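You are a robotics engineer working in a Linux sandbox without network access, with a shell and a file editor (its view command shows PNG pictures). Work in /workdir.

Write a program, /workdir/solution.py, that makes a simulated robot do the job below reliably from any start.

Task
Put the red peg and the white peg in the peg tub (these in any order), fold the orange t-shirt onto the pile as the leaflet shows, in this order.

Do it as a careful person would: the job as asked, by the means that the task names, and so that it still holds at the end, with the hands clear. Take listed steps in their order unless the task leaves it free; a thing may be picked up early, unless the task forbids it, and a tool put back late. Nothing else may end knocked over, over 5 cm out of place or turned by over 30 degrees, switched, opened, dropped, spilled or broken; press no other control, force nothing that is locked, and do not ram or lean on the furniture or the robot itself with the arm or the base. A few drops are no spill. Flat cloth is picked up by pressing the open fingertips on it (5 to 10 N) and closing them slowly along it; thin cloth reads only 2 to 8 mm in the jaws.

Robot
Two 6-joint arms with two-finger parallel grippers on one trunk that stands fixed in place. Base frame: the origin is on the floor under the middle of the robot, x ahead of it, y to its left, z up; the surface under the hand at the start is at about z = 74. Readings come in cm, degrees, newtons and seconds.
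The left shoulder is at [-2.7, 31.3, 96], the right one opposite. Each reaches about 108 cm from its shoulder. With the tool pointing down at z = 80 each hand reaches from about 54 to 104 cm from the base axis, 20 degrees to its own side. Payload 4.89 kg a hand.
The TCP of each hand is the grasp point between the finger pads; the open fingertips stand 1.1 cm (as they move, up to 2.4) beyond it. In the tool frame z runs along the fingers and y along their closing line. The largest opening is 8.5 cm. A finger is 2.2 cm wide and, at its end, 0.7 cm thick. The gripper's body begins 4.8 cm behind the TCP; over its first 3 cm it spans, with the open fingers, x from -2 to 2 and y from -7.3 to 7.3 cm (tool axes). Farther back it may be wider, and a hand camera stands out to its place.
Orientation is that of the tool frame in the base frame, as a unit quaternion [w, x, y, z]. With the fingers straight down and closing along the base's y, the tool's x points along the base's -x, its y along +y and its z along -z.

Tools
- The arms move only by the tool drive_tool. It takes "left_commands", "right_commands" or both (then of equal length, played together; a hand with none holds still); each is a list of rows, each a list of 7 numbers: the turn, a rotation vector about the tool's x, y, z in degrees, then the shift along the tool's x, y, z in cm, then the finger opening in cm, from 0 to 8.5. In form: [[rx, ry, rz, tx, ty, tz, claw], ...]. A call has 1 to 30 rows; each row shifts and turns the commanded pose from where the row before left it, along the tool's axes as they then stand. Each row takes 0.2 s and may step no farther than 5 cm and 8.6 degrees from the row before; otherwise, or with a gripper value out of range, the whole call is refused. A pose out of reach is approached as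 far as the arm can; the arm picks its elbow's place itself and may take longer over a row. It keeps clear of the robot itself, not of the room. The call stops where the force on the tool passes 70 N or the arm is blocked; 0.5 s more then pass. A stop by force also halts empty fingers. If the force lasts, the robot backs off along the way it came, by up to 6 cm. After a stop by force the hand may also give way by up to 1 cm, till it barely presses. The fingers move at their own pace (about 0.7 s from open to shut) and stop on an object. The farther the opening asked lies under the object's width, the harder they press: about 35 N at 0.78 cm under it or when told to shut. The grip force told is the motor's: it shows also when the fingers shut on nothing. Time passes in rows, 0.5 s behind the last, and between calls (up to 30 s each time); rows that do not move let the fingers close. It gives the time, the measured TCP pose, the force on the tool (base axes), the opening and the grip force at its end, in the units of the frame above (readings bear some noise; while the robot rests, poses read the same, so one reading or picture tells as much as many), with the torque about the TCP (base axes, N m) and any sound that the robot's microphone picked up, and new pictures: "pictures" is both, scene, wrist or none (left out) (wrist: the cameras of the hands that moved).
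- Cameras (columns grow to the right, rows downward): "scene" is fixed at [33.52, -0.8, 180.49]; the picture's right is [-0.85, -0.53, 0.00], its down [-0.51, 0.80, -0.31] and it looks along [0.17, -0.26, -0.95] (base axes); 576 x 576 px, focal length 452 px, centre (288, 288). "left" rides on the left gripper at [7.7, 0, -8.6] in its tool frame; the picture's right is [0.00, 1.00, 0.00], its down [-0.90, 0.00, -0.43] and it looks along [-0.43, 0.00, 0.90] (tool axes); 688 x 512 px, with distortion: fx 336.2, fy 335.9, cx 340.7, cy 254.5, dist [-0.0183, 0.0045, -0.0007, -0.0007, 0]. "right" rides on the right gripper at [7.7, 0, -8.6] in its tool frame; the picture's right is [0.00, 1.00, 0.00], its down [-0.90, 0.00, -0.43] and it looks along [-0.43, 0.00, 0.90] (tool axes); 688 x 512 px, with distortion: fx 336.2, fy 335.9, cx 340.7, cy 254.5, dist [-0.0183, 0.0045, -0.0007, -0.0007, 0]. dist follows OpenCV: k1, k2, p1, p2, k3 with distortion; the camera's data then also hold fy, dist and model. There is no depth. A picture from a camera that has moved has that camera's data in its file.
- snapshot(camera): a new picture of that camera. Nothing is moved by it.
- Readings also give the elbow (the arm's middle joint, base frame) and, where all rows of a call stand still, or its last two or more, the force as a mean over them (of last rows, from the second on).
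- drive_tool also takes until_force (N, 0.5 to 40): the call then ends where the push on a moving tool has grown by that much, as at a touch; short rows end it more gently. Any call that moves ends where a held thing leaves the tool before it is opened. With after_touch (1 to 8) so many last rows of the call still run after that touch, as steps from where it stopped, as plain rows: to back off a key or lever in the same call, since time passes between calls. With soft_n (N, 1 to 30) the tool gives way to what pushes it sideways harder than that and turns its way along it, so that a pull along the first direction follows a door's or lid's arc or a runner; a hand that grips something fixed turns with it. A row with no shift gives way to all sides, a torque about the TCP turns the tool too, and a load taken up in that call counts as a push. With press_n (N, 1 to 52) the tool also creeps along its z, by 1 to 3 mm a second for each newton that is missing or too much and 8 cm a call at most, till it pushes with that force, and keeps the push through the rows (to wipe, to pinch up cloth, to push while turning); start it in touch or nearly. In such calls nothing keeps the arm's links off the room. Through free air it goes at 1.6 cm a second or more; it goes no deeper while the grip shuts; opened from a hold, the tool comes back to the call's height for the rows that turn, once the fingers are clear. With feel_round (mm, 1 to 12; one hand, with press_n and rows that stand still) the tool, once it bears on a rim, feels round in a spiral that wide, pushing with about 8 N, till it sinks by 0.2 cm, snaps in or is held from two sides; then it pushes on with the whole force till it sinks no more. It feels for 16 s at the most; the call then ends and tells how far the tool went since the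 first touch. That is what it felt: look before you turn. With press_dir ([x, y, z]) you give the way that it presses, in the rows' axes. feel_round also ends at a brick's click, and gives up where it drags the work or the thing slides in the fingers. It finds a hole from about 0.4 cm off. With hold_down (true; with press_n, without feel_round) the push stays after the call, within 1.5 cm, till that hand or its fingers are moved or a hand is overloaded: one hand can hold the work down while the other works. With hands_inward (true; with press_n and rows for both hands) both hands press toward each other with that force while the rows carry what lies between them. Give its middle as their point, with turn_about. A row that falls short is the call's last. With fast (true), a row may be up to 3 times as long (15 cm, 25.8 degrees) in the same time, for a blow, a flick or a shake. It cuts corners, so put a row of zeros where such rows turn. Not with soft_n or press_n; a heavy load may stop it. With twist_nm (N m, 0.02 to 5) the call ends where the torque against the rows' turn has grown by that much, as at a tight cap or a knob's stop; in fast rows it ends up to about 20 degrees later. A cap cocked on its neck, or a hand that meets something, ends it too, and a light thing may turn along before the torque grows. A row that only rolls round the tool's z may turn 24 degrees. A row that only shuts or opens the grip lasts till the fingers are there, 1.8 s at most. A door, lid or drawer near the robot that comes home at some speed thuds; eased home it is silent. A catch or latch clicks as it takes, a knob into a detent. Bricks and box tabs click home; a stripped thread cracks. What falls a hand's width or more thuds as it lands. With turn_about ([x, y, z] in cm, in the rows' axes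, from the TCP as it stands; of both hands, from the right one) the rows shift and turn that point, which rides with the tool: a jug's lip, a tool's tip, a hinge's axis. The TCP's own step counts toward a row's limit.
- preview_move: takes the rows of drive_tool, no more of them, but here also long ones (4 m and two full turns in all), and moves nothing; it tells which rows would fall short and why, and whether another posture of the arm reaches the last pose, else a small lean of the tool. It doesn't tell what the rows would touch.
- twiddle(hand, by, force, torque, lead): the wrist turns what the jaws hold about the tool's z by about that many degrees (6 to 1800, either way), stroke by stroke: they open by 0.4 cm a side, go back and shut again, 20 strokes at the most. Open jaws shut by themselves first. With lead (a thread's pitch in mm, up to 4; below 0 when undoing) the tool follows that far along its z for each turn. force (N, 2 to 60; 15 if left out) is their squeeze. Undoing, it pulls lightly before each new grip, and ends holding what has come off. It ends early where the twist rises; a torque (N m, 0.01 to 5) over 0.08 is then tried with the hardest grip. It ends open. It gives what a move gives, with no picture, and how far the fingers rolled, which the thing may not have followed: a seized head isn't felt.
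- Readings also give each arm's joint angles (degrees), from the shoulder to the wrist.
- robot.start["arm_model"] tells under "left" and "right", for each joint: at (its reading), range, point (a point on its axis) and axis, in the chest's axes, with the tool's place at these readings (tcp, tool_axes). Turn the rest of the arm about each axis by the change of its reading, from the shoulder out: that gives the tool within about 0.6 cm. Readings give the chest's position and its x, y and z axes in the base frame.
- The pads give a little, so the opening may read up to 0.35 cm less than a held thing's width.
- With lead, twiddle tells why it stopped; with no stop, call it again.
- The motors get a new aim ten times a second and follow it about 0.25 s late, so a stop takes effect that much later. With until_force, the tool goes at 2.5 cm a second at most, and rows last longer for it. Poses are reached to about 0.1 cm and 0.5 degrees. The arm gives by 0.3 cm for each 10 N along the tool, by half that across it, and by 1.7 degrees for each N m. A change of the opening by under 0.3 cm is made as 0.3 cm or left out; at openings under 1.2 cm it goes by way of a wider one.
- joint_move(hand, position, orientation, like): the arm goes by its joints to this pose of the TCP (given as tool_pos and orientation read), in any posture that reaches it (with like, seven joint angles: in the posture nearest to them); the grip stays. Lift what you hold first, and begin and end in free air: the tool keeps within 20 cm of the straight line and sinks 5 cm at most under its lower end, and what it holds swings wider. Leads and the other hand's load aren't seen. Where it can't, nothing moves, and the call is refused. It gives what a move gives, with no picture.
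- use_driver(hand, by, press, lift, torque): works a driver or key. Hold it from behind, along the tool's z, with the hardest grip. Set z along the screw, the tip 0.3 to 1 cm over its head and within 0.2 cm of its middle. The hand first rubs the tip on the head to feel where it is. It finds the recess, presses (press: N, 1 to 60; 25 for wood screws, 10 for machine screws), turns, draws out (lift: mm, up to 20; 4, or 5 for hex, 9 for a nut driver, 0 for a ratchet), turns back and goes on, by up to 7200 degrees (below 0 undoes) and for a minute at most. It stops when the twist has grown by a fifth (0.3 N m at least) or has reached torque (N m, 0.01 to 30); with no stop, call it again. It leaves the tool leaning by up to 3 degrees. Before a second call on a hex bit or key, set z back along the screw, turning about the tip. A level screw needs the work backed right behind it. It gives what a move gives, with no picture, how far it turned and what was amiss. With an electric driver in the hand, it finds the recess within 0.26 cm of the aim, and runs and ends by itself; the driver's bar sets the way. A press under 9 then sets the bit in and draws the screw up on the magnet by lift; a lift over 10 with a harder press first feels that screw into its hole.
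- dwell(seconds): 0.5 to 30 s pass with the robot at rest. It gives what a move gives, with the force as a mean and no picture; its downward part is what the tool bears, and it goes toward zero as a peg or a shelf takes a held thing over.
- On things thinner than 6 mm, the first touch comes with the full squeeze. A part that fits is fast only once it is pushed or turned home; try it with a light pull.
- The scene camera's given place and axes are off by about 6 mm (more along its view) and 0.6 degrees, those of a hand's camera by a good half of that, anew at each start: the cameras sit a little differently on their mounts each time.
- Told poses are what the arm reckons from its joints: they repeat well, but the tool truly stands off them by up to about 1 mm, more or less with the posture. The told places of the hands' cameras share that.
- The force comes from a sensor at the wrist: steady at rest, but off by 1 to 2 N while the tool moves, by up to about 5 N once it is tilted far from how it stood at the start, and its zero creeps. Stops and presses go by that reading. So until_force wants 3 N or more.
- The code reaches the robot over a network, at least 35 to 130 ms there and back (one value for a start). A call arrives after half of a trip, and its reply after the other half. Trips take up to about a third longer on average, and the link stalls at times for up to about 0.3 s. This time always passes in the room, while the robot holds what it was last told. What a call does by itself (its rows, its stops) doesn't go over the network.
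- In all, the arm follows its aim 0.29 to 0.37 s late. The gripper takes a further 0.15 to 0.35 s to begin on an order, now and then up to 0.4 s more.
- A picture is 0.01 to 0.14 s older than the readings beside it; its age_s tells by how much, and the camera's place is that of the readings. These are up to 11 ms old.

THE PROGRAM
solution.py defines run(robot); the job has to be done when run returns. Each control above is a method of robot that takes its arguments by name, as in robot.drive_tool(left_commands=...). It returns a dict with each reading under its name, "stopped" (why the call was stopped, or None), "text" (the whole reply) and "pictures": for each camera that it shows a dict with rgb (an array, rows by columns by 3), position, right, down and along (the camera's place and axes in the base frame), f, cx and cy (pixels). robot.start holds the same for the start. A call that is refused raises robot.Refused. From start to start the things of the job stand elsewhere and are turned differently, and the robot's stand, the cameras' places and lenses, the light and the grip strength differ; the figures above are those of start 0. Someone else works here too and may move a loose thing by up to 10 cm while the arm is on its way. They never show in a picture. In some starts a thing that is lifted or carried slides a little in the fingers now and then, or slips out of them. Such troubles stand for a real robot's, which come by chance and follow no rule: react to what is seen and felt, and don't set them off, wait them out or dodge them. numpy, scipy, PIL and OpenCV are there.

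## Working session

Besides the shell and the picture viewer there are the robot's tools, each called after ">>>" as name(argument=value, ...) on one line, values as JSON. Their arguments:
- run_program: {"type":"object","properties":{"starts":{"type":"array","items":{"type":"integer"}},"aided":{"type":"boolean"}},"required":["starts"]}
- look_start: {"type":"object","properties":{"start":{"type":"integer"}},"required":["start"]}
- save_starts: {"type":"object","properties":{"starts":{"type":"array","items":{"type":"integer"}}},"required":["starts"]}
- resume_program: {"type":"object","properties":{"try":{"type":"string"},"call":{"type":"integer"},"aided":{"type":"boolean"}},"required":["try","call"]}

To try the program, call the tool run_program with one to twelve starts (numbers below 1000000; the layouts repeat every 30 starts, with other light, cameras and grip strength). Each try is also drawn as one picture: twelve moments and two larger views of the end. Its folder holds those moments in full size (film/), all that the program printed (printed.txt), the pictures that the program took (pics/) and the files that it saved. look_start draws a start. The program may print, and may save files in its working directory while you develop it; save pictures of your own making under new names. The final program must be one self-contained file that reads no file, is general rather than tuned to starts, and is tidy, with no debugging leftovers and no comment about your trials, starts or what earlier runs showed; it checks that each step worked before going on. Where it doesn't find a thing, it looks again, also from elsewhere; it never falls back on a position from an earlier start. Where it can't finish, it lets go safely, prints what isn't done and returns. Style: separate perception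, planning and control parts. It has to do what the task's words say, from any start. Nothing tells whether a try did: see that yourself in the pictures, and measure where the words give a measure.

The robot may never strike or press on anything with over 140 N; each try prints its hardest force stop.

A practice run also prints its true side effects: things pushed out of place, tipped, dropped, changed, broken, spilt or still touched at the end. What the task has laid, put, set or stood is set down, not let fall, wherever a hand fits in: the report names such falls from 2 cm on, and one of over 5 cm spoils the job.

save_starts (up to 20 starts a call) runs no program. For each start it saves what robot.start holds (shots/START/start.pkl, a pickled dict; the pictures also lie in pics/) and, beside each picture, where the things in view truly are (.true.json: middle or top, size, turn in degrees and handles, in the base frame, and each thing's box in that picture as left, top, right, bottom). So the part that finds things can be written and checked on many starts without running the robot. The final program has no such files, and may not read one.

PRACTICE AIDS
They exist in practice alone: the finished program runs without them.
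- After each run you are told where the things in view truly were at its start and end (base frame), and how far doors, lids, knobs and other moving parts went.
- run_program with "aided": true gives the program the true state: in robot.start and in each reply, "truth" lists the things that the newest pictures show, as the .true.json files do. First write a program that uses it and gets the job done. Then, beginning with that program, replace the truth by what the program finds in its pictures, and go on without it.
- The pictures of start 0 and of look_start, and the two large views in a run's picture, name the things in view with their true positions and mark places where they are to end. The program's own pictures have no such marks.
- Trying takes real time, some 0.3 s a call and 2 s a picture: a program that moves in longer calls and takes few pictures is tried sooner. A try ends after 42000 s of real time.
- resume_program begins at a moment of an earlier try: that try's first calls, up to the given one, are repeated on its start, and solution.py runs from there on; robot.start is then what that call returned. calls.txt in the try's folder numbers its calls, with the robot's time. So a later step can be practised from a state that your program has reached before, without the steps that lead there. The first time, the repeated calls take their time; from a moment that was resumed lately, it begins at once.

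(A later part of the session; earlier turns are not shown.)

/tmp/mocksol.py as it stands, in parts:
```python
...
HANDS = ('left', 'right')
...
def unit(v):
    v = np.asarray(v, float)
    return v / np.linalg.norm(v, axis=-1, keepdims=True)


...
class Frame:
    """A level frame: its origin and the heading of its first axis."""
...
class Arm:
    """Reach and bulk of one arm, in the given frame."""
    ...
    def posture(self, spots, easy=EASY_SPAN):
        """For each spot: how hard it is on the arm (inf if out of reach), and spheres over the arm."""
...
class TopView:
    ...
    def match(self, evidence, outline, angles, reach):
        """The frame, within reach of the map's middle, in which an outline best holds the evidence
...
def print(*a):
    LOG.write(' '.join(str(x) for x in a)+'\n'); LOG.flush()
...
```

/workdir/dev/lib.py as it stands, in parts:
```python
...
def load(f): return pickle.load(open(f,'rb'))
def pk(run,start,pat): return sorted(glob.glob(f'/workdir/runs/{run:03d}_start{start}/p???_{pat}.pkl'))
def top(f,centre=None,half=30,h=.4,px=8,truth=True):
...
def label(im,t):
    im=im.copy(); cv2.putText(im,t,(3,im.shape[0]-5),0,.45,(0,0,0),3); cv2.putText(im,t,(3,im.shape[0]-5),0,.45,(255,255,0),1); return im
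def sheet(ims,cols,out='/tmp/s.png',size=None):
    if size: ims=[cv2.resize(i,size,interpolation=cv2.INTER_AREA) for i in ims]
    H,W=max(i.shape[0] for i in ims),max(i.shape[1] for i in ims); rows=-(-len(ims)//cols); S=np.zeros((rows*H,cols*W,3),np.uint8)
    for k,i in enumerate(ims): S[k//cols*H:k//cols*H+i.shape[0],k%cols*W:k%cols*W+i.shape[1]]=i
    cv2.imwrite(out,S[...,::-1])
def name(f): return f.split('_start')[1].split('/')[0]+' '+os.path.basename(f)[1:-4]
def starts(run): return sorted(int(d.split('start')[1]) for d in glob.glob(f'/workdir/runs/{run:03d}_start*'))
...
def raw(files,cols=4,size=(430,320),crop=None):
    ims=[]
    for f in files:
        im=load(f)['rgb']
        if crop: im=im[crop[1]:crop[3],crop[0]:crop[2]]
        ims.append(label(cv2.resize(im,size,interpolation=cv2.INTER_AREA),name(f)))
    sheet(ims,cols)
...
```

View /tmp/s.png

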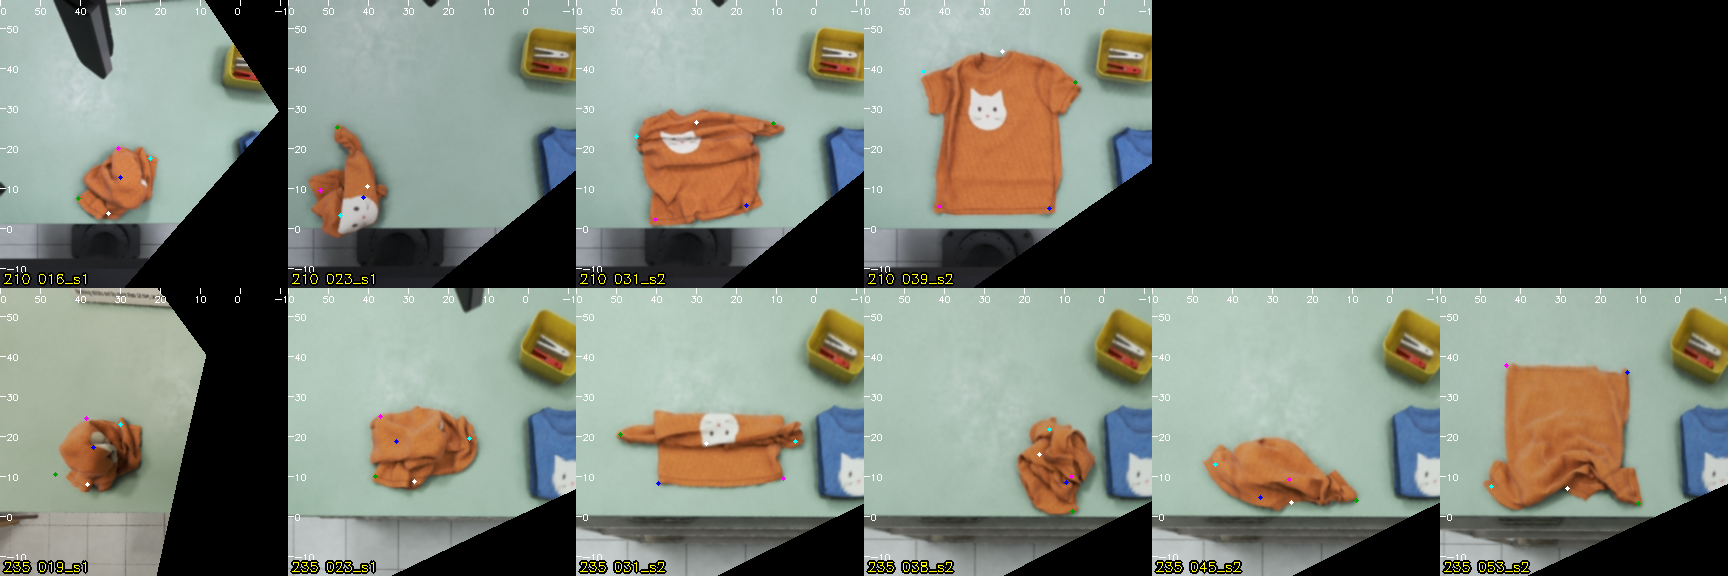

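```bash
cd /workdir; cat > /tmp/a.py <<'E'
import re,glob,sys
for run in (9,10,12,13,14,15):
  for d in sorted(glob.glob(f'/workdir/runs/{run:03d}_start*')):
    try: L=open(d+'/log.txt').read().split('\n')
    except: continue
    out=[]; tag='?'; lastw={}
    plans={}
    for i,l in enumerate(L):
        m=re.search(r'picture \d+ (s\d|peg)',l)
        if m: tag=m[1]
        if "'press_n'" in l: plans[tag]=plans.get(tag,0)+1
        if l.startswith('  t='):
            ws=dict((h,float(w)) for h,w in re.findall(r'([lr]):\[[^\]]*\] w=(\S+)',l))
            for h,w in ws.items():
                if 0.1<lastw.get(h,9)<2 and w<0.06 and "'press_n'" not in l: out.append(f'{tag}:{h} lost from {lastw[h]} t={l.split()[0][2:]}'+(' STOP' if 'held thing' in l else ''))
                elif 'held thing' in l and f'({"left" if h=="l" else "right"} hand)' in l: out.append(f'{tag}:{h} STOP {lastw.get(h)}->{w}')
            lastw.update(ws)
    print(d.split('/')[-1],plans,out)
E
python3 /tmp/a.py | cut -c1-260; grep -v "picture\|truth s.x" runs/015_start235/log.txt | sed -n '/plan s1/,$p' | cut -c1-300
```

```text
009_start0 {'?': 3} []
009_start12 {'?': 8} ['?:r STOP 1.79->1.12']
009_start14 {'?': 7} []
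009_start16 {'?': 6} []
009_start17 {'?': 5} []
009_start19 {'?': 5} []
009_start22 {'?': 6} []
009_start24 {'?': 5} []
009_start28 {'?': 6} []
009_start4 {'?': 6} []
009_start6 {'?': 7} []
009_start8 {'?': 6} []
010_start0 {'s1': 1, 's2': 1, 's3': 2, 's4': 3, 's5': 2} []
010_start1 {'s1': 1, 's2': 3} []
010_start10 {'s1': 1, 's2': 3} []
010_start12 {'s1': 1, 's2': 3, 's3': 2, 's4': 3, 's5': 1} ['s4:l STOP 3.44->0.29']
010_start13 {'s1': 1, 's2': 1, 's3': 2, 's4': 3, 's5': 1} []
010_start17 {'s1': 1, 's2': 1, 's3': 4, 's4': 2, 's5': 1} []
010_start2 {'s1': 1, 's2': 3} []
010_start20 {'s1': 1, 's2': 2, 's3': 2, 's4': 3, 's5': 1} []
010_start25 {'s1': 2, 's2': 3} []
010_start29 {'s1': 1, 's2': 3} []
010_start4 {'s1': 1, 's2': 1, 's3': 2, 's4': 1, 's5': 1} []
010_start6 {'s1': 1, 's2': 2, 's3': 2, 's4': 3, 's5': 1} []
012_start120 {'s1': 1, 's2': 3} []
012_start121 {'s1': 1, 's2': 1, 's3': 5, 's4': 1, 's5': 1} []
012_start122 {'s1': 1, 's2': 3} []
012_start124 {'s1': 1, 's2': 1, 's3': 2, 's4': 1, 's5': 1} []
012_start126 {'s1': 1, 's2': 1, 's3': 2, 's4': 1, 's5': 1} []
012_start130 {'s1': 1, 's2': 1, 's3': 2, 's4': 1, 's5': 1} []
012_start132 {'s1': 1, 's2': 1, 's3': 2, 's4': 1, 's5': 1} []
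012_start134 {'s1': 1, 's2': 1, 's3': 2, 's4': 1, 's5': 1} []
012_start137 {'s1': 1, 's2': 3} []
012_start140 {'s1': 1, 's2': 1, 's3': 1, 's4': 1, 's5': 1} []
012_start145 {'s1': 2, 's2': 1, 's3': 3, 's4': 2, 's5': 1} []
012_start149 {'s1': 1, 's2': 2, 's3': 3, 's4': 1, 's5': 1} []
013_start150 {'s1': 1, 's2': 1, 's3': 4, 's4': 3} []
013_start151 {'s1': 1, 's2': 1, 's3': 3, 's4': 1, 's5': 1, 's6': 2} ['s6:l lost from 0.12 t=399.5 STOP', 's6:r lost from 0.12 t=399.5 STOP']
013_start152 {'s1': 1, 's2': 1, 's3': 5, 's4': 1, 's5': 1, 's6': 2} []
013_start157 {'s1': 1, 's2': 3} []
013_start159 {} []
013_start163 {'s1': 1, 's2': 1, 's3': 2, 's4': 1, 's5': 1, 's6': 1} ['s6:r lost from 0.16 t=324.9']
013_start164 {'s1': 1, 's2': 1, 's3': 5, 's4': 1, 's5': 1, 's6': 1} []
013_start167 {'s1': 1, 's2': 1, 's3': 3, 's4': 3} ['s4:r STOP 0.03->0.0']
013_start168 {'s1': 2, 's2': 1, 's3': 5, 's4': 1, 's5': 1} ['s1:r lost from 1.8 t=119.5']
013_start170 {'s1': 1, 's2': 2, 's3': 2, 's4': 1, 's5': 1, 's6': 2} ['s2:l lost from 0.4 t=139.9 STOP']
013_start175 {'s1': 2, 's2': 1, 's3': 4, 's4': 1, 's5': 3} ['s5:r STOP 5.04->2.6']
013_start179 {'s1': 1, 's2': 2, 's3': 4, 's4': 1, 's5': 1, 's6': 2} []
014_start180 {'s1': 1, 's2': 1, 's3': 2, 's4': 1, 's5': 3} []
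014_start181 {'s1': 1, 's2': 2, 's3': 2, 's4': 1, 's5': 5} ['s2:l lost from 0.55 t=137.5 STOP']
014_start182 {'s1': 1, 's2': 1, 's3': 4, 's4': 1, 's5': 1, 's6': 1} []
014_start184 {'s1': 1, 's2': 1, 's3': 2, 's4': 1, 's5': 1, 's6': 1} []
014_start186 {'s1': 1, 's2': 3, 's3': 2, 's4': 1, 's5': 2} []
014_start187 {'s1': 1, 's2': 1, 's3': 3, 's4': 1, 's5': 2} ['s5:l lost from 0.12 t=351.0']
014_start190 {'s1': 1, 's2': 1, 's3': 2, 's4': 1, 's5': 5} []
014_start193 {'s1': 1, 's2': 1, 's3': 2, 's4': 2, 's5': 2} []
014_start194 {'s1': 1, 's2': 1, 's3': 2, 's4': 1, 's5': 2} ['s5:r lost from 0.16 t=395.9 STOP']
014_start197 {'s1': 1, 's2': 1, 's3': 2, 's4': 1, 's5': 2} []
014_start205 {'s1': 2, 's2': 1, 's3': 3, 's4': 1, 's5': 1, 's6': 1} []
014_start209 {'s1': 1, 's2': 2, 's3': 3, 's4': 1, 's5': 1} []
015_start210 {'s1': 2, 's2': 1, 's3': 4, 's4': 3, 's5': 5} ['s1:r lost from 0.21 t=104.5']
015_start211 {'s1': 1, 's2': 1, 's3': 4, 's4': 2, 's5': 1, 's6': 1} ['s3:r lost from 0.16 t=270.9 STOP']
015_start212 {'s1': 1, 's2': 2, 's3': 3, 's4': 1, 's5': 1, 's6': 3} ['s2:l lost from 0.63 t=137.2 STOP']
015_start214 {'s1': 1, 's2': 1, 's3': 5, 's4': 1, 's5': 1} []
015_start217 {'s1': 1, 's2': 1, 's3': 4, 's4': 3, 's5': 2} []
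015_start220 {'s1': 1, 's2': 2, 's3': 2, 's4': 1, 's5': 6} []
015_start222 {'s1': 1, 's2': 1, 's3': 2, 's4': 3, 's5': 2} []
015_start227 {'s1': 1, 's2': 1, 's3': 3, 's4': 1, 's5': 2} []
015_start230 {'s1': 1, 's2': 1, 's3': 2, 's4': 1, 's5': 1} []
015_start235 {'s1': 2, 's2': 3} ['s2:l lost from 0.13 t=173.9', 's2:l STOP 0.0->0.0', 's2:r lost from 0.27 t=225.9 STOP']
015_start236 {'s1': 1, 's2': 3, 's3': 2, 's4': 1, 's5': 2} []
015_start239 {'s1': 1, 's2': 1, 's3': 4, 's4': 6, 's5': 1, 's6': 3} []
   plan s1 2.5 cost 79.4 pen 60 {'l': [22.5, 30.3, 215.9]} to [13.0, 23.7, 0.0] 2.4s
  t=95.5 real=379 n=21   l:[22.6, 30.4, 13.9, 66.1, 14.5, 32.8] w=4.03 F=[1.1, 1.1, -0.8] r:[44.0, -69.7, 37.7, 4.4, -0.3, 0.1] w=8.53 F=[1.0, 1.5, 0.2]
  t=97.2 real=407 n=5   l:[22.5, 30.4, 1.0, 66.2, 14.4, 33.0] w=4.03 F=[1.7, 1.5, 0.1]
  t=106.4 real=792 n=13 {'press_n': 7.0}  l:[23.0, 31.5, 0.3, 66.1, 14.6, 33.4] w=0.57 F=[1.0, 1.1, 9.7]
  t=108.8 real=904 n=7   l:[18.9, 16.4, 1.0, 65.7, 2.2, 10.4] w=0.53 F=[-0.1, 0.1, 1.9]
  t=110.3 real=962 n=2   l:[18.8, 16.3, 0.9, 65.7, 2.2, 10.4] w=3.59 F=[-0.4, 0.4, 0.6]
  t=111.5 real=993 n=2   l:[18.9, 16.3, 7.9, 65.7, 2.2, 10.4] w=3.59 F=[-0.4, 0.5, 0.1]
  t=114.1 real=1006 n=9   l:[5.9, 20.4, 41.8, 25.2, 7.1, 3.4] w=8.53 F=[0.0, -0.6, 0.0] r:[43.9, -69.6, 38.0, 4.4, 0.2, -0.1] w=8.53 F=[1.0, 1.2, 0.3]
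   truth s1 {'centre': [17.0, 26.6, 2.4], 'corners': [[24.6, 15.6, 0.4], [23.6, 38.9, 0.6], [8.9, 38.7, 0.9], [13.3, 14.3, 1.1]], 'top_z': 82.3, 'own_corners': [[24.9, 36.9, 0.2], [18.7, 32.8, 0.2], [10.0, 38.1, 0.1], [19.4, 14.6, 1.2]], 'lies_open': 0.29, 'neck': [8.6, 28.3, 0.6]}
   plan s1 2.5 cost 31.9 pen 4 {'l': [10.1, 36.3, 208.9], 'r': [21.1, 16.4, 208.9]} to [14.0, 26.7, 0.0] 2.0s
  t=121.2 real=1034 n=21   l:[10.2, 36.3, 14.1, 88.8, 0.4, 16.0] w=3.97 F=[-0.2, 0.1, -0.5] r:[20.7, 16.3, 14.0, 119.3, -11.8, 20.9] w=4.03 F=[1.6, 0.5, 0.1]
  t=122.9 real=1056 n=5   l:[10.1, 36.2, 1.0, 89.2, 0.2, 16.0] w=3.97 F=[-0.1, 0.1, -0.3] r:[21.1, 16.4, 1.1, 118.9, -11.7, 21.2] w=4.03 F=[0.9, 0.2, 0.6]
  t=132.6 real=1639 n=13 {'press_n': 7.0}  l:[10.2, 36.6, 0.1, 89.3, 0.5, 16.3] w=0.32 F=[-1.0, 0.8, 7.6] r:[20.8, 17.0, 0.2, 119.0, -11.5, 21.0] w=0.71 F=[-1.2, 0.7, 9.0]
  t=135.8 real=1874 n=12   l:[6.1, 44.0, 37.5, 60.0, 25.9, 20.2] w=0.32 F=[2.0, 0.8, -0.3] r:[6.0, 9.7, 37.5, 89.7, 12.0, 14.7] w=0.63 F=[-0.7, 1.3, -1.3]
  t=138.7 real=2119 n=2 {'until_force': 3.5} STOP stopped in row 2 (left hand): the force on the tool changed by as much as was asked; the commanded pose now lies on the row's line, as far along as the tool got l:[6.1, 48.3, 38.0, 59.8, 24.8, 21.2] w=0.32 F=[-0.7, -1.4, 0.0] r:[6.0, 5.1, 37.9, 89.9,
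  t=142.6 real=2316 n=15   l:[20.0, 47.9, 1.4, 60.1, 35.7, 25.5] w=0.27 F=[0.8, -0.5, 0.7] r:[20.1, 5.7, 1.6, 90.2, 0.3, 0.0] w=0.63 F=[1.2, 1.0, 0.2]
  t=144.4 real=2389 n=2   l:[19.9, 47.9, 1.4, 59.7, 36.0, 25.3] w=3.59 F=[2.4, 1.2, 0.7] r:[20.1, 5.7, 1.5, 90.2, 0.3, 0.0] w=3.63 F=[0.3, 0.3, -0.6]
  t=145.5 real=2421 n=2   l:[19.9, 48.0, 8.4, 59.9, 35.9, 25.4] w=3.59 F=[2.3, 0.9, 0.6] r:[20.1, 5.6, 8.5, 90.2, 0.3, 0.0] w=3.63 F=[0.1, 0.8, -0.7]
  t=150.6 real=2438 n=21   l:[-4.5, 17.5, 54.4, 26.8, 14.1, 7.3] w=8.53 F=[0.8, 0.3, -0.2] r:[43.9, -69.6, 38.1, 4.7, -0.2, 0.2] w=3.63 F=[0.9, 0.2, 0.4]
   truth s1 {'centre': [18.9, 24.4, 1.5], 'corners': [[21.6, 3.8, 2.6], [20.4, 48.8, 0.9], [8.2, 39.4, 0.2], [9.3, 8.2, 0.2]], 'top_z': 78.3, 'own_corners': [[9.3, 8.2, 0.2], [8.2, 39.4, 0.2], [20.4, 48.8, 0.9], [18.7, 5.1, 0.9]], 'lies_open': 0.4, 'neck': [18.2, 27.4, 0.6]}
  t=151.9 real=2444 n=2   l:[-4.6, 17.5, 54.6, 26.4, 14.3, 6.8] w=8.53 F=[0.3, 0.4, 0.4] r:[43.9, -69.6, 38.0, 4.2, 0.2, -0.3] w=3.63 F=[0.3, 1.7, 0.6]
   truth s2 {'centre': [18.9, 24.4, 1.5], 'corners': [[21.6, 3.8, 2.6], [20.4, 48.8, 0.9], [8.2, 39.4, 0.2], [9.3, 8.2, 0.2]], 'top_z': 78.3, 'own_corners': [[9.3, 8.2, 0.2], [8.2, 39.4, 0.2], [20.4, 48.8, 0.9], [18.7, 5.1, 0.9]], 'lies_open': 0.4, 'neck': [18.2, 27.4, 0.6]}
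   plan s2 2.5 cost 149.5 pen 5 {'l': [9.3, 37.5, 182.2], 'r': [10.3, 10.5, 182.2]} to [22.2, 26.7, 0.0] 3.2s
  t=160.7 real=2474 n=24   l:[9.6, 37.6, 6.8, 92.3, -0.0, 12.1] w=2.16 F=[-0.2, 0.3, 0.3] r:[10.0, 10.4, 6.8, 92.3, -0.6, 8.0] w=2.25 F=[0.4, 0.9, 1.0]
  t=161.9 real=2489 n=2   l:[9.3, 37.6, 0.7, 92.3, -0.6, 12.1] w=2.16 F=[0.1, -0.7, -0.4] r:[10.4, 10.4, 0.7, 92.1, -0.1, 7.9] w=2.25 F=[0.1, 1.4, -0.1]
  t=170.3 real=3074 n=10 {'press_n': 7.0}  l:[9.4, 37.8, 0.1, 92.3, -0.4, 12.1] w=0.13 F=[-0.5, 0.0, 6.6] r:[10.4, 10.6, 0.2, 92.3, 0.1, 8.1] w=0.4 F=[-1.5, 0.1, 7.9]
  t=173.9 real=3271 n=13   l:[12.0, 40.9, 43.6, 89.9, 35.9, 24.9] w=0.0 F=[1.9, 1.0, -0.1] r:[12.2, 12.7, 43.6, 89.8, 15.6, 24.5] w=0.21 F=[-0.3, 1.9, -2.2]
  t=176.6 real=3387 n=10   l:[-3.0, 40.6, 46.0, 90.1, 62.4, 28.3] w=0.0 F=[3.0, 0.6, 1.0] r:[-3.0, 12.7, 46.0, 89.9, 30.3, 36.8] w=0.21 F=[0.4, 2.6, -4.0]
  t=178.9 real=3449 n=6 {'fast': True} STOP stopped in row 6 (left hand): the held thing left the tool; the commanded pose is now the measured one l:[20.1, 40.9, 10.2, 89.9, 66.1, 30.3] w=0.0 F=[3.6, 1.1, 1.8] r:[20.0, 12.8, 10.1, 90.2, 24.2, 44.4] w=0.21 F=[-1.1, 2.8, -3.2]
  t=186.6 real=3611 n=30   l:[12.0, 40.9, 44.1, 90.2, 35.9, 25.1] w=0.0 F=[1.8, 0.5, 0.5] r:[11.9, 12.7, 44.0, 90.1, 15.5, 24.6] w=0.21 F=[-0.4, 1.8, -2.3]
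  t=191.2 real=3808 n=15   l:[9.4, 37.6, 0.7, 92.2, -0.3, 12.1] w=0.0 F=[-0.7, -0.1, 0.3] r:[10.5, 10.7, 1.9, 92.0, 0.7, 8.5] w=0.21 F=[3.1, -3.6, 23.0]
  t=194.5 real=4005 n=2   l:[9.4, 37.6, 0.6, 92.2, -0.3, 12.0] w=3.59 F=[-1.1, 0.2, 0.2] r:[10.4, 10.7, 2.6, 92.2, 1.1, 8.6] w=3.59 F=[0.1, 0.7, 2.0]
  t=196.5 real=4109 n=2   l:[9.4, 37.6, 7.6, 92.2, -0.3, 12.0] w=3.59 F=[-0.5, 0.6, -0.6] r:[10.5, 10.5, 7.7, 92.1, -0.3, 7.9] w=3.59 F=[0.2, 1.0, -0.2]
laying the shirt flat: a move was stopped: stopped in row 6 (left hand): the held thing left the tool; the commanded pose is now the measured one
  t=202.4 real=4180 n=24   l:[-4.3, 17.4, 54.6, 26.8, 14.4, 7.2] w=8.53 F=[1.1, 0.9, 0.2] r:[43.8, -69.7, 38.0, 4.4, -0.0, 0.1] w=3.59 F=[0.3, 0.9, 0.0]
   truth s2 {'centre': [13.0, 11.6, 2.6], 'corners': [[22.2, 17.9, 0.2], [7.7, 20.4, 0.6], [1.4, 6.4, 0.9], [13.2, 2.1, 0.2]], 'top_z': 83.1, 'own_corners': [[10.0, 8.2, 6.6], [8.4, 9.5, 1.5], [1.2, 7.8, 0.1], [21.5, 13.6, 0.8]], 'lies_open': 0.21, 'neck': [15.5, 16.0, 0.2]}
   plan s2 2.5 cost 153.9 pen 18 {'l': [3.0, 15.4, 176.0], 'r': [2.5, 8.5, 176.0]} to [22.2, 26.7, 0.0] 8.4s
  t=216.9 real=4234 n=26   l:[2.8, 15.4, 6.6, -94.3, -1.2, -12.1] w=2.16 F=[-0.7, -0.3, 1.0] r:[2.4, 8.4, 6.5, 85.8, 0.9, 12.1] w=2.21 F=[0.3, 1.2, -0.9]
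  t=218.2 real=4257 n=2   l:[2.9, 15.4, 0.7, -94.2, -1.1, -11.6] w=2.16 F=[-0.8, -0.2, 1.2] r:[2.5, 8.5, 0.7, 86.2, 0.8, 11.9] w=2.21 F=[0.2, 0.7, 0.6]
  t=223.1 real=4450 n=10 {'press_n': 7.0}  l:[2.9, 15.2, 0.1, -93.8, -0.6, -11.5] w=0.21 F=[-1.6, 0.2, 7.5] r:[2.5, 8.7, 0.3, 86.2, 1.0, 11.9] w=0.27 F=[1.1, 0.0, 6.5]
  t=225.9 real=4545 n=13  STOP stopped in row 10 (right hand): the held thing left the tool; the commanded pose is now the measured one l:[10.9, 33.7, 35.3, -91.2, 26.9, 5.0] w=0.21 F=[0.6, 0.7, 0.3] r:[10.8, 11.4, 35.2, 89.0, 11.4, 13.5] w=0.0 F=[0.2, 1.7, -0.7]
  t=229.7 real=4642 n=15   l:[3.0, 15.4, 0.7, -94.0, -0.9, -11.7] w=0.21 F=[-1.5, -0.3, 1.5] r:[2.5, 8.5, 0.7, 85.8, 0.8, 11.6] w=0.0 F=[1.0, 0.4, 0.4]
  t=231.7 real=4697 n=2   l:[3.0, 15.4, 0.7, -94.1, -0.9, -11.7] w=3.59 F=[-1.8, -0.4, 0.9] r:[2.5, 8.5, 0.7, 85.7, 1.0, 12.0] w=3.59 F=[0.8, 0.7, 0.2]
  t=232.8 real=4724 n=2   l:[3.0, 15.4, 7.7, -94.0, -0.9, -11.7] w=3.59 F=[-1.4, -0.3, 0.4] r:[2.5, 8.5, 7.7, 85.7, 1.0, 12.0] w=3.59 F=[1.6, 0.3, -0.4]
laying the shirt flat: a move was stopped: stopped in row 10 (right hand): the held thing left the tool; the commanded pose is now the measured one
  t=239.0 real=4744 n=26   l:[-4.5, 17.6, 54.5, 26.6, 14.4, 6.9] w=8.53 F=[0.9, 0.9, 0.5] r:[44.4, -69.4, 38.0, 5.1, -0.4, 0.1] w=3.59 F=[0.9, 0.6, -0.2]
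   truth s2 {'centre': [10.0, 28.9, 2.2], 'corners': [[11.7, 14.2, 0.2], [13.2, 47.2, 0.9], [6.5, 42.2, 0.9], [4.0, 8.8, 0.6]], 'top_z': 80.8, 'own_corners': [[9.1, 25.5, 0.1], [4.7, 32.9, 0.2], [4.0, 8.8, 0.6], [12.8, 44.2, 0.9]], 'lies_open': 0.3, 'neck': [3.3, 25.1, 0.2]}
   plan s2 2.5 cost 148.4 pen 5 {'l': [7.0, 39.9, 176.4], 'r': [5.2, 10.7, 176.4]} to [22.2, 26.7, 0.0] 3.1s
  t=248.2 real=4774 n=26   l:[6.8, 40.0, 6.8, 86.7, 0.3, 8.1] w=2.21 F=[-0.4, 0.3, -0.3] r:[5.5, 10.8, 6.4, 86.2, 0.2, -0.4] w=2.21 F=[0.4, 0.0, -0.3]
  t=249.4 real=4794 n=2   l:[7.0, 39.9, 0.6, 86.2, 0.8, 7.8] w=2.21 F=[-0.3, 0.0, 0.7] r:[5.2, 10.8, 0.7, 86.7, -0.2, 0.5] w=2.21 F=[0.2, 0.4, 0.6]
  t=258.6 real=5144 n=10 {'press_n': 7.0}  l:[7.1, 40.1, 0.1, 86.2, 1.0, 8.1] w=0.36 F=[-1.0, 0.4, 7.2] r:[5.2, 10.9, 0.3, 86.4, 0.4, 0.4] w=0.21 F=[0.1, 0.0, 7.1]
  t=262.1 real=5254 n=13   l:[12.1, 40.9, 43.6, 90.2, 36.0, 24.9] w=0.32 F=[2.3, 1.8, 0.0] r:[12.4, 12.8, 43.5, 90.0, 14.9, 24.4] w=0.21 F=[-0.5, 2.8, -2.2]
  t=264.8 real=5381 n=10   l:[-3.0, 40.7, 46.1, 89.9, 62.5, 28.3] w=0.23 F=[3.7, 1.1, 0.5] r:[-3.1, 12.7, 46.0, 90.1, 30.8, 36.9] w=0.21 F=[-0.7, 2.4, -4.1]
  t=267.8 real=5548 n=6 {'fast': True}  l:[20.1, 40.8, 10.0, 89.9, 65.5, 30.0] w=0.23 F=[2.8, 1.9, 1.3] r:[20.1, 12.7, 10.0, 89.6, 24.5, 44.0] w=0.21 F=[-0.2, 2.7, -2.0]
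   truth s2swing {'centre': [24.6, 28.3, 3.0], 'corners': [[40.0, 42.3, 0.2], [19.5, 45.6, 5.2], [16.5, 15.2, 8.2], [37.4, 11.9, 0.9]], 'top_z': 86.6, 'own_corners': [[40.0, 42.3, 0.2], [37.4, 11.9, 0.9], [20.3, 11.3, 9.2], [20.2, 45.1, 4.2]], 'lies_open': 0.5, 'neck': [14.6, 29.9, 0.2]}
  t=270.0 real=5669 n=7   l:[3.1, 40.7, 1.2, 90.0, 27.7, 9.5] w=0.21 F=[1.8, 1.3, 1.0] r:[3.2, 12.7, 1.2, 90.1, 11.7, 15.2] w=0.21 F=[0.3, 0.9, -0.5]
  t=272.8 real=5750 n=2   l:[3.1, 40.8, 1.2, 89.9, 27.8, 9.6] w=3.59 F=[1.1, 0.7, 0.6] r:[3.1, 12.7, 1.1, 90.1, 11.6, 15.2] w=3.59 F=[0.0, 1.6, -0.1]
  t=273.9 real=5771 n=2   l:[3.1, 40.8, 8.2, 90.0, 27.7, 9.5] w=3.59 F=[2.2, 0.9, 0.4] r:[3.2, 12.7, 8.2, 90.1, 11.6, 15.2] w=3.59 F=[0.2, 1.2, -1.5]
  t=279.6 real=5786 n=24   l:[-5.2, 14.4, 53.7, 24.6, 21.7, 9.8] w=8.53 F=[1.6, 0.9, 0.0] r:[44.1, -69.5, 38.0, 4.6, -0.1, -0.0] w=3.59 F=[0.6, 0.9, 0.5]
   truth s2 {'centre': [16.7, 28.5, 1.1], 'corners': [[35.8, 13.0, 1.2], [37.5, 43.3, 0.4], [3.3, 45.4, 0.3], [3.0, 9.5, 0.9]], 'top_z': 78.6, 'own_corners': [[37.5, 43.3, 0.4], [35.8, 13.0, 1.2], [3.2, 10.4, 0.1], [7.4, 47.2, 0.9]], 'lies_open': 0.72, 'neck': [6.8, 28.1, 0.2]}
Not done: fold the shirt onto the pile (the shirt does not lie flat).
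  t=283.6 real=5799 n=15   l:[-61.7, 38.1, 38.0, 84.5, 0.4, 0.2] w=8.53 F=[-0.3, 0.0, 0.1] r:[43.8, -69.7, 38.0, 4.7, 0.0, -0.1] w=3.59 F=[0.7, 1.0, -0.3]
END
```

```bash
cd /workdir; cat > /tmp/a.py <<'E'
from lib import *
ims=[]
for s in (222,217,227):
    fs=pk(15,s,'s3x2_*')
    for f in fs[:4]:
        p=load(f); c=p['truth']['orange t-shirt']['centre'][:2]
        ims.append(label(top(f,centre=c,half=27,px=8,h=.7),name(f)))
sheet(ims,4)
E
dev/py /tmp/a.py
```

```text
(no output)
```

View /tmp/s.png

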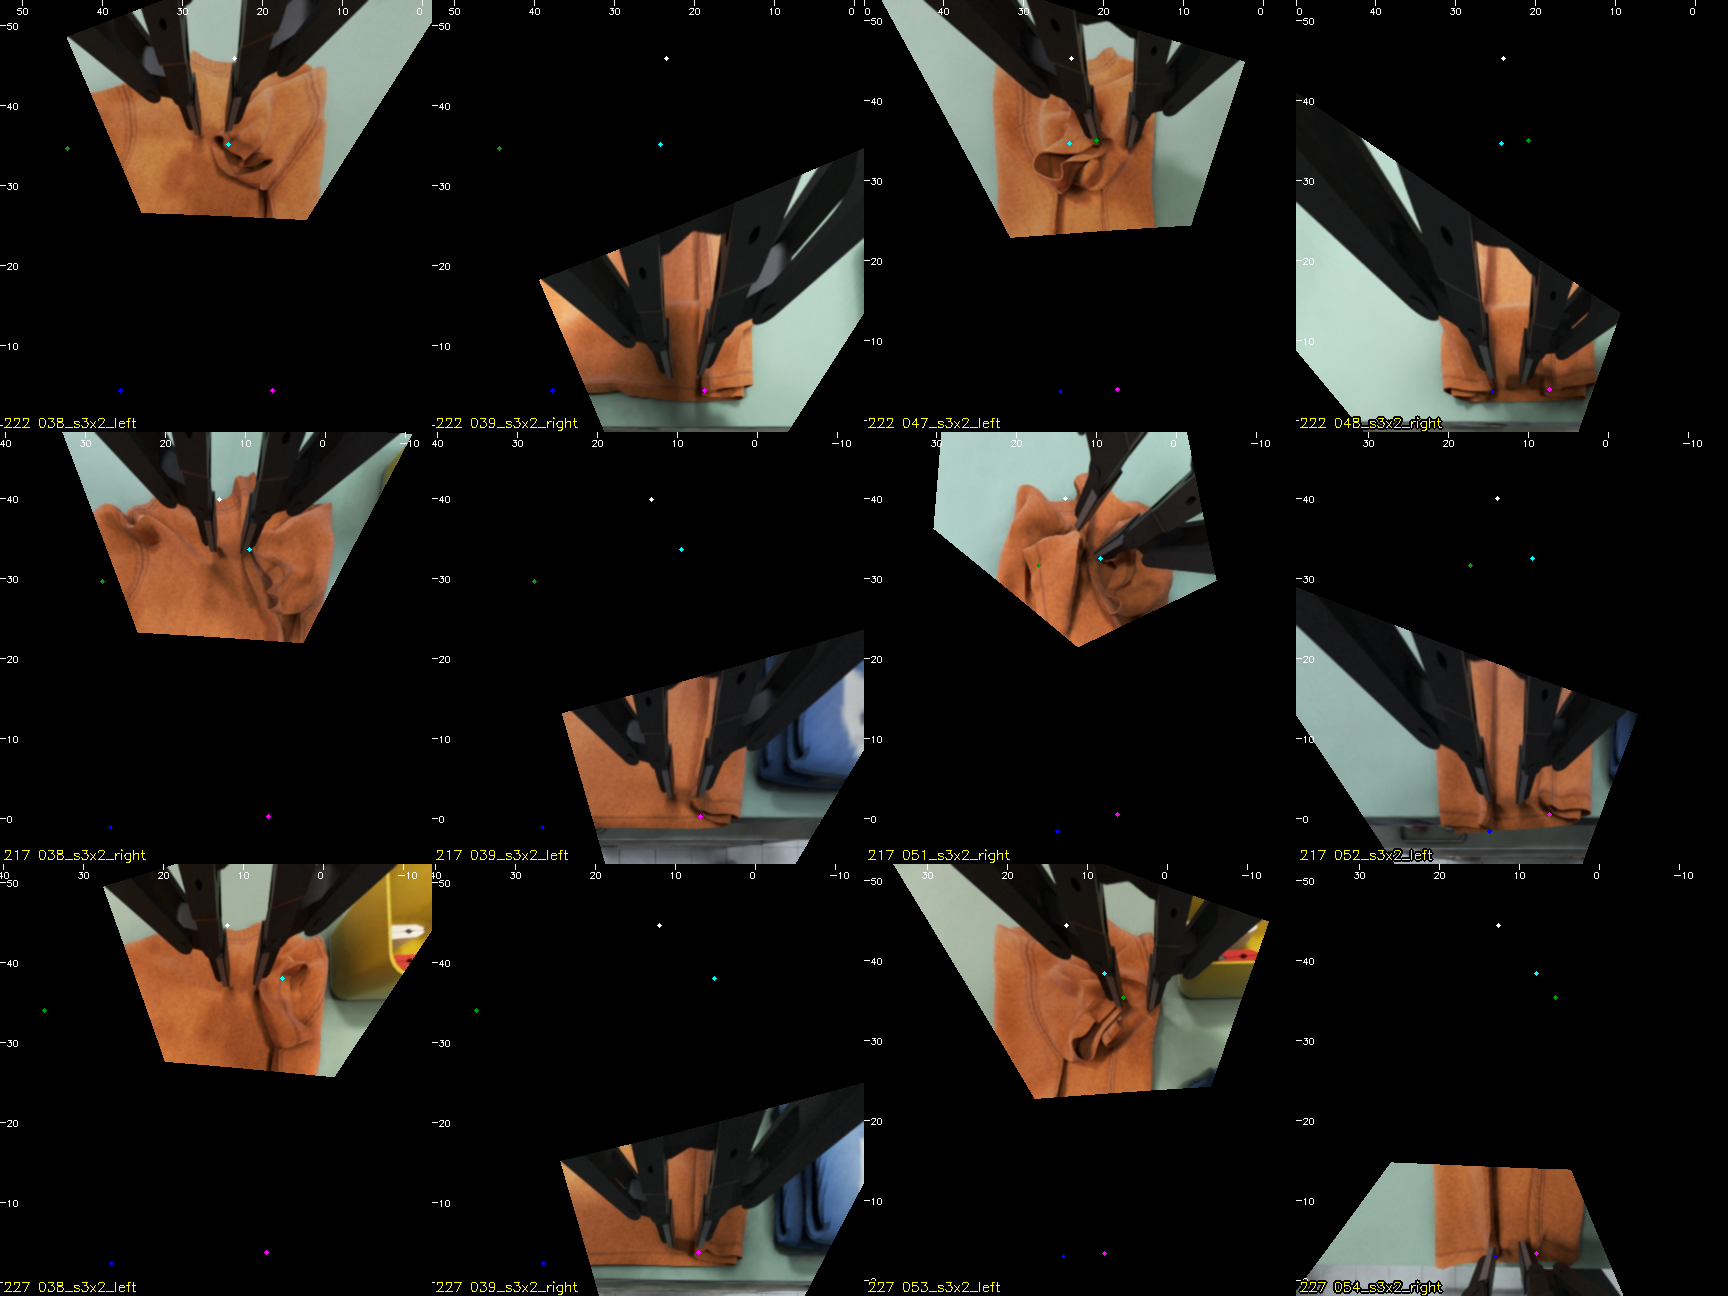

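```bash
cd /workdir; cat > /tmp/a.py <<'E'
from lib import *
fs=[]
for s in (222,217,227,230,211,236): fs+=pk(15,s,'s2swing_scene')[:1]
for s in (222,217,227,230,211,236): fs+=pk(15,s,'s5hang_scene')[-1:]
raw(fs,cols=6,size=(330,330))
E
dev/py /tmp/a.py
```

```text
(no output)
```

View /tmp/s.png

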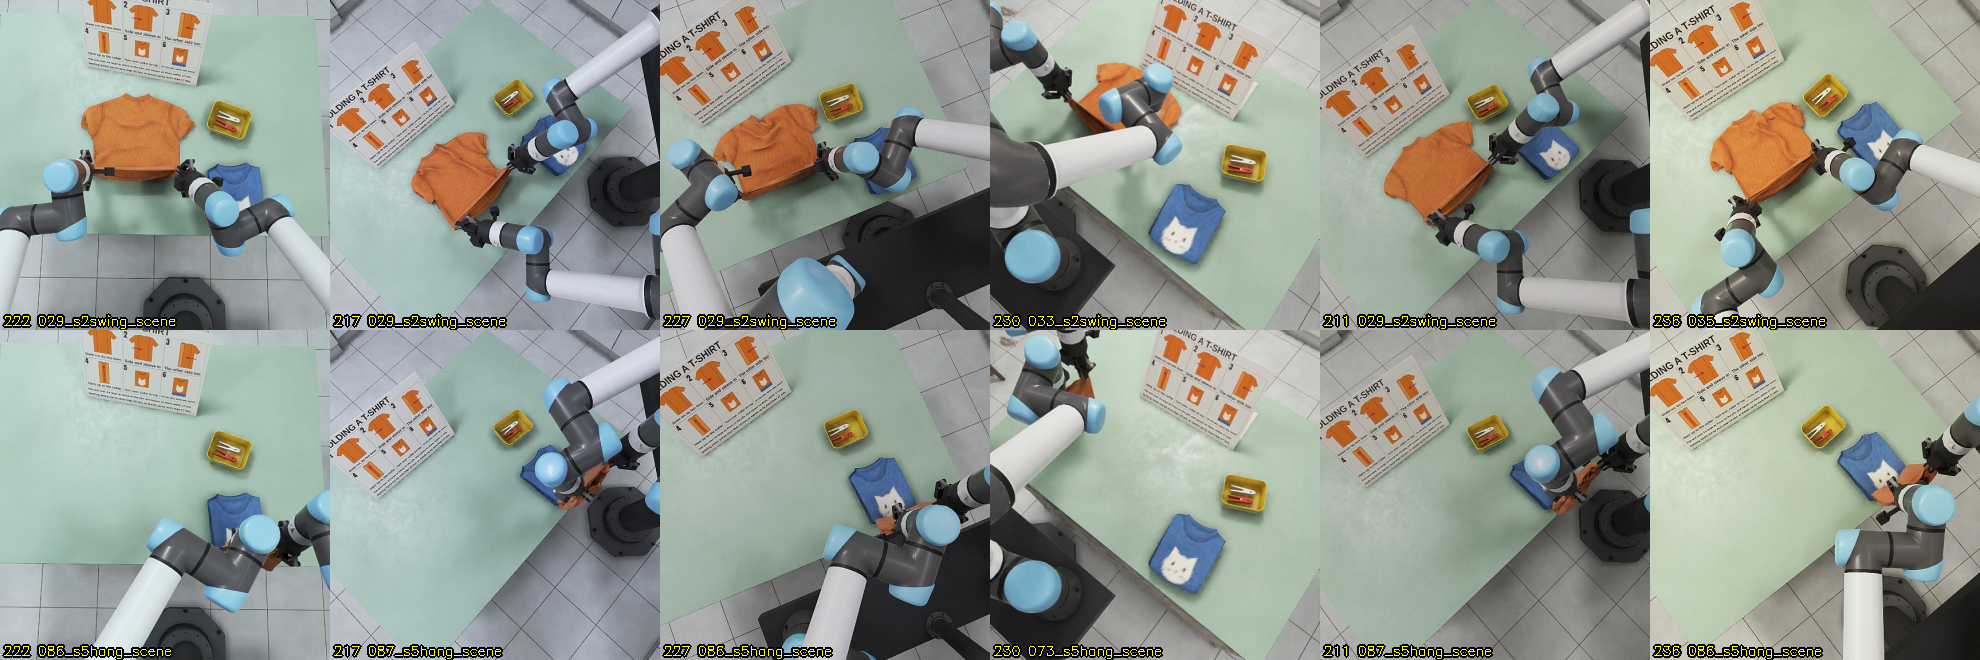

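```bash
cd /workdir; cat > /tmp/a.py <<'E'
from lib import *
import re
for run in (14,15):
  for s in starts(run):
    sc=pk(run,s,'s2swing_scene')
    if not sc: continue
    p=load(sc[0]); cam=p['position']; F=Frame(*p['frame']); arms={h:Arm(h,F) for h in HANDS}
    fs=pk(run,s,'s3x2_*')
    if not fs: continue
    q=load(fs[0]); T=q['truth']['orange t-shirt']
    C=[];Rr=[]
    for h in HANDS:
        _,c,r=arms[h].posture(q['spots'][h]); C.append(c[0]); Rr.append(r)
    C=np.concatenate(C);Rr=np.concatenate(Rr)
    hemL=T['own_corners'][1][:2]; neck=T['neck'][:2]
    def vis(pt):
        P=np.append(pt,.5); d=unit(cam-P); v=C-P; t=v@d; return (np.linalg.norm(v-t[:,None]*d,axis=1)>Rr).all()
    row=lambda b0,b1:''.join('o' if vis(np.array([hemL[0]+k,b0+(b1-b0)*k/42])) else '.' for k in range(0,42,2))
    print(run,s,s%30,'cam',np.round(cam),'far',row(hemL[1]+1,neck[1]+16),'crease',row(hemL[1]-24,neck[1]-9.5))
E
dev/py /tmp/a.py
```

```text
14 180 0 cam [ 10.   5. 119.] far .ooooooooooo......... crease o...................o
14 181 1 cam [ 15.  38. 107.] far ooooooooooooooooooooo crease ...ooooooooooooo.....
14 182 2 cam [-11. -13. 107.] far oo.....oooooooooooooo crease ooooooooooooooo......
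14 184 4 cam [-15.  -5. 143.] far o....ooooooooo....... crease .......oooooooooooooo
14 186 6 cam [ 10.  45. 107.] far .ooooooooooooo......o crease ...oooooooooooooooooo
14 187 7 cam [  3.   4. 113.] far ooooooooooooooooooooo crease oooooooooooo.........
14 190 10 cam [ -4.   7. 107.] far ....oooooo........... crease .....oooooooooooooooo
14 193 13 cam [ 19.   0. 108.] far ...ooooo.........oooo crease o.............ooooooo
14 194 14 cam [ -3.   2. 104.] far .....oooooo.......... crease ........ooooooooooooo
14 197 17 cam [ 14.  20. 108.] far ooooooooooo......oooo crease ...oooooooooooooooooo
14 205 25 cam [ -3.  33. 109.] far ooooooooooooooooooooo crease .......oooooooooo....
14 209 29 cam [-15.  31. 138.] far ooooooooooooooooooooo crease ....ooooooooooo......
15 210 0 cam [ -3.  12. 109.] far ........ooooooooooooo crease oo...................
15 211 1 cam [  3.  31. 109.] far ooooooooooooooooooooo crease ...ooooooooooo.......
15 212 2 cam [ -4. -12. 110.] far oo.....oooooooooooooo crease oooooooooooooooo.....
15 214 4 cam [  7.  29. 111.] far ooooooooooooo........ crease ooooooooooooooooooooo
15 217 7 cam [  8.  31. 110.] far ooooooooooooooooooooo crease ....ooooooooooooo....
15 220 10 cam [  9.  36. 106.] far oooooooooo........... crease ooooooooooooooooooooo
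15 222 12 cam [  9.  14. 112.] far ooooooooooo.......... crease ...oooooooooooooooooo
15 227 17 cam [ 10.  14. 108.] far ...oooooooooo......oo crease ....ooooooooooooooooo
15 230 20 cam [ -8. -16. 107.] far o.................... crease ooooooooooooooooooooo
15 236 26 cam [  9.  21. 108.] far ooooooooooooooooooooo crease oooooo...........oooo
15 239 29 cam [ 12.  32. 107.] far ooooooooooooooooooooo crease .oooooooooooooooo....
```

```bash
cd /workdir; cat > /tmp/a.py <<'E'
import re,glob,sys,ast,numpy as np
n=0
for run in (10,12,13,14,15):
  for d in sorted(glob.glob(f'/workdir/runs/{run:03d}_start*')):
    L=open(d+'/log.txt').read().split('\n'); last=None; n+=1
    for l in L:
        m=re.match(r'   truth (\S+) (\{.*\})',l)
        if not m: continue
        T=ast.literal_eval(m[2]); c=np.array(T['own_corners']+[T['neck']])[:,:2]
        if last is not None and (m[1].endswith('x0') and 'x' not in last[0] or 'x' not in m[1] and 'x' not in last[0] and m[1][2:] in ('','t') and last[0][2:] in ('','t')):
            dd=np.linalg.norm(c-last[1],axis=1)
            if np.median(dd)>1.2: print(d.split('/')[-1],last[0],m[1],np.round(dd,1))
        last=(m[1],c)
print(n)
E
python3 /tmp/a.py; cat > /tmp/a.py <<'E'
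import re,glob
for run in (12,13,14,15):
  for d in sorted(glob.glob(f'/workdir/runs/{run:03d}_start*')):
    L=open(d+'/log.txt').read().split('\n'); o=[]
    for i,l in enumerate(L):
        if "'until_force': 3.5" in l:
            m=re.findall(r'[lr]:\[([^\]]*)\] w=(\S+) F=\[([^\]]*)\]',l); b=[float(x[0].split(',')[1]) for x in m]
            pre=re.findall(r'w=(\S+)',L[i-1]); post=re.findall(r'w=(\S+)',L[i+1])
            o.append(f"span {b[0]-b[1]:.1f} {'STOP' if 'STOP' in l else '    '} Fy {[float(x[2].split(',')[1]) for x in m]} w {pre}->{[x[1] for x in m]}->{post}")
    print(d.split('/')[-1],*o)
E
python3 /tmp/a.py
```

```text
60
012_start120 span 41.5 STOP Fy [-3.3, 2.9] w ['0.52', '0.4']->['0.52', '0.4']->['0.52', '0.4']
012_start121 span 44.9      Fy [-2.3, 1.8] w ['0.44', '0.31']->['0.44', '0.31']->['0.44', '0.31']
012_start122 span 42.5 STOP Fy [-1.6, 3.4] w ['0.53', '0.37']->['0.53', '0.37']->['0.53', '0.37']
012_start124 span 40.8 STOP Fy [-2.3, 2.3] w ['0.43', '0.52']->['0.43', '0.52']->['0.43', '0.52']
012_start126 span 41.3 STOP Fy [-2.3, 1.9] w ['0.45', '0.58']->['0.45', '0.58']->['0.45', '0.58']
012_start130 span 40.7 STOP Fy [-3.2, 3.4] w ['0.43', '0.59']->['0.43', '0.59']->['0.43', '0.59']
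012_start132 span 40.4 STOP Fy [-2.2, 1.7] w ['0.48', '0.48']->['0.48', '0.48']->['0.48', '0.48']
012_start134 span 41.8 STOP Fy [-3.2, 2.7] w ['0.48', '0.48']->['0.48', '0.48']->['0.48', '0.48']
012_start137 span 40.2 STOP Fy [-2.1, 1.5] w ['0.48', '0.6']->['0.48', '0.6']->['0.48', '0.6']
012_start140 span 41.1 STOP Fy [-3.2, 2.6] w ['0.49', '0.51']->['0.49', '0.51']->['0.49', '0.51']
012_start145 span 41.5 STOP Fy [-0.4, 2.5] w ['0.3', '0.65']->['0.3', '0.65']->['0.3', '0.65']
012_start149 span 41.9 STOP Fy [-3.0, 2.8] w ['0.49', '0.45']->['0.49', '0.45']->['0.49', '0.45']
013_start150 span 42.2 STOP Fy [-2.0, 3.4] w ['0.51', '0.48']->['0.51', '0.48']->['0.51', '0.48']
013_start151 span 41.6 STOP Fy [-2.7, 1.5] w ['0.52', '0.36']->['0.52', '0.36']->['0.52', '0.36']
013_start152 span 41.3 STOP Fy [-1.8, 2.2] w ['0.49', '0.45']->['0.49', '0.45']->['0.49', '0.45']
013_start157 span 40.9 STOP Fy [-2.2, 2.1] w ['0.45', '0.35']->['0.45', '0.35']->['0.45', '0.35']
013_start159
013_start163 span 41.9 STOP Fy [-3.3, 3.0] w ['0.53', '0.6']->['0.53', '0.6']->['0.53', '0.6']
013_start164 span 42.2 STOP Fy [-2.9, 2.6] w ['0.67', '0.4']->['0.67', '0.4']->['0.63', '0.4']
013_start167 span 41.3 STOP Fy [-2.2, 1.5] w ['0.47', '0.56']->['0.47', '0.56']->['0.47', '0.56']
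013_start168 span 44.9      Fy [-0.1, 0.2] w ['0.0', '0.0']->['0.0', '0.0']->['0.0', '0.0'] span 39.4 STOP Fy [-1.9, 1.8] w ['0.39', '0.24']->['0.39', '0.24']->['0.39', '0.24']
013_start170 span 41.0 STOP Fy [-3.4, 2.2] w ['0.51', '0.64']->['0.51', '0.61']->['0.51', '0.61']
013_start175 span 43.9 STOP Fy [-0.3, 2.3] w ['0.36', '0.36']->['0.36', '0.31']->['0.36', '0.31']
013_start179 span 42.7 STOP Fy [-2.6, 2.0] w ['0.4', '0.48']->['0.4', '0.48']->['0.4', '0.48']
014_start180 span 41.1 STOP Fy [-2.2, 2.1] w ['0.63', '0.53']->['0.63', '0.53']->['0.63', '0.49']
014_start181 span 42.5 STOP Fy [0.6, 2.3] w ['0.47', '0.36']->['0.47', '0.36']->['0.47', '0.36']
014_start182 span 41.6 STOP Fy [-0.6, 1.2] w ['0.47', '0.37']->['0.47', '0.37']->['0.47', '0.37']
014_start184 span 41.7 STOP Fy [-2.2, 1.8] w ['0.53', '0.68']->['0.48', '0.68']->['0.48', '0.68']
014_start186 span 41.6 STOP Fy [-2.8, 2.4] w ['0.52', '0.64']->['0.52', '0.64']->['0.52', '0.64']
014_start187 span 40.9 STOP Fy [-3.3, 2.0] w ['0.65', '0.6']->['0.65', '0.6']->['0.65', '0.6']
014_start190 span 39.7 STOP Fy [-2.3, 2.1] w ['0.52', '0.76']->['0.52', '0.76']->['0.52', '0.76']
014_start193 span 42.0 STOP Fy [-3.0, 2.6] w ['0.48', '0.6']->['0.48', '0.6']->['0.48', '0.6']
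014_start194 span 41.2 STOP Fy [-2.4, 2.9] w ['0.52', '0.6']->['0.52', '0.6']->['0.52', '0.6']
014_start197 span 41.3 STOP Fy [-3.3, 2.0] w ['0.47', '0.53']->['0.47', '0.53']->['0.47', '0.53']
014_start205 span 42.5 STOP Fy [-2.3, 2.0] w ['0.29', '0.43']->['0.31', '0.43']->['0.29', '0.43']
014_start209 span 41.2 STOP Fy [-1.8, 2.2] w ['0.43', '0.52']->['0.43', '0.52']->['0.43', '0.52']
015_start210 span 41.5 STOP Fy [0.3, -0.2] w ['0.61', '0.8']->['0.61', '0.21']->['0.61', '0.0'] span 35.2 STOP Fy [-5.9, 6.1] w ['0.32', '0.4']->['0.32', '0.4']->['0.36', '0.4']
015_start211 span 41.3 STOP Fy [0.1, -1.3] w ['0.48', '0.4']->['0.48', '0.36']->['0.48', '0.36']
015_start212 span 42.0 STOP Fy [-1.4, 1.8] w ['0.63', '0.55']->['0.63', '0.55']->['0.63', '0.52']
015_start214 span 42.4 STOP Fy [-3.5, 3.8] w ['0.48', '0.41']->['0.48', '0.41']->['0.48', '0.41']
015_start217 span 40.5 STOP Fy [-2.5, 1.7] w ['0.43', '0.74']->['0.43', '0.74']->['0.43', '0.74']
015_start220 span 41.6 STOP Fy [-0.7, -0.1] w ['0.44', '0.6']->['0.44', '0.36']->['0.44', '0.28']
015_start222 span 42.1 STOP Fy [-0.3, 0.8] w ['0.65', '0.68']->['0.65', '0.41']->['0.65', '0.32']
015_start227 span 41.8 STOP Fy [-3.2, 1.9] w ['0.67', '0.71']->['0.67', '0.71']->['0.63', '0.71']
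015_start230 span 40.9 STOP Fy [-2.6, 2.3] w ['0.47', '0.43']->['0.47', '0.43']->['0.47', '0.43']
015_start235 span 43.2 STOP Fy [-1.4, 2.8] w ['0.32', '0.63']->['0.32', '0.63']->['0.27', '0.63']
015_start236 span 41.0 STOP Fy [-2.7, 3.0] w ['0.44', '0.73']->['0.44', '0.73']->['0.44', '0.73']
015_start239 span 42.4 STOP Fy [-1.1, 2.7] w ['0.65', '0.68']->['0.65', '0.68']->['0.65', '0.68']
```

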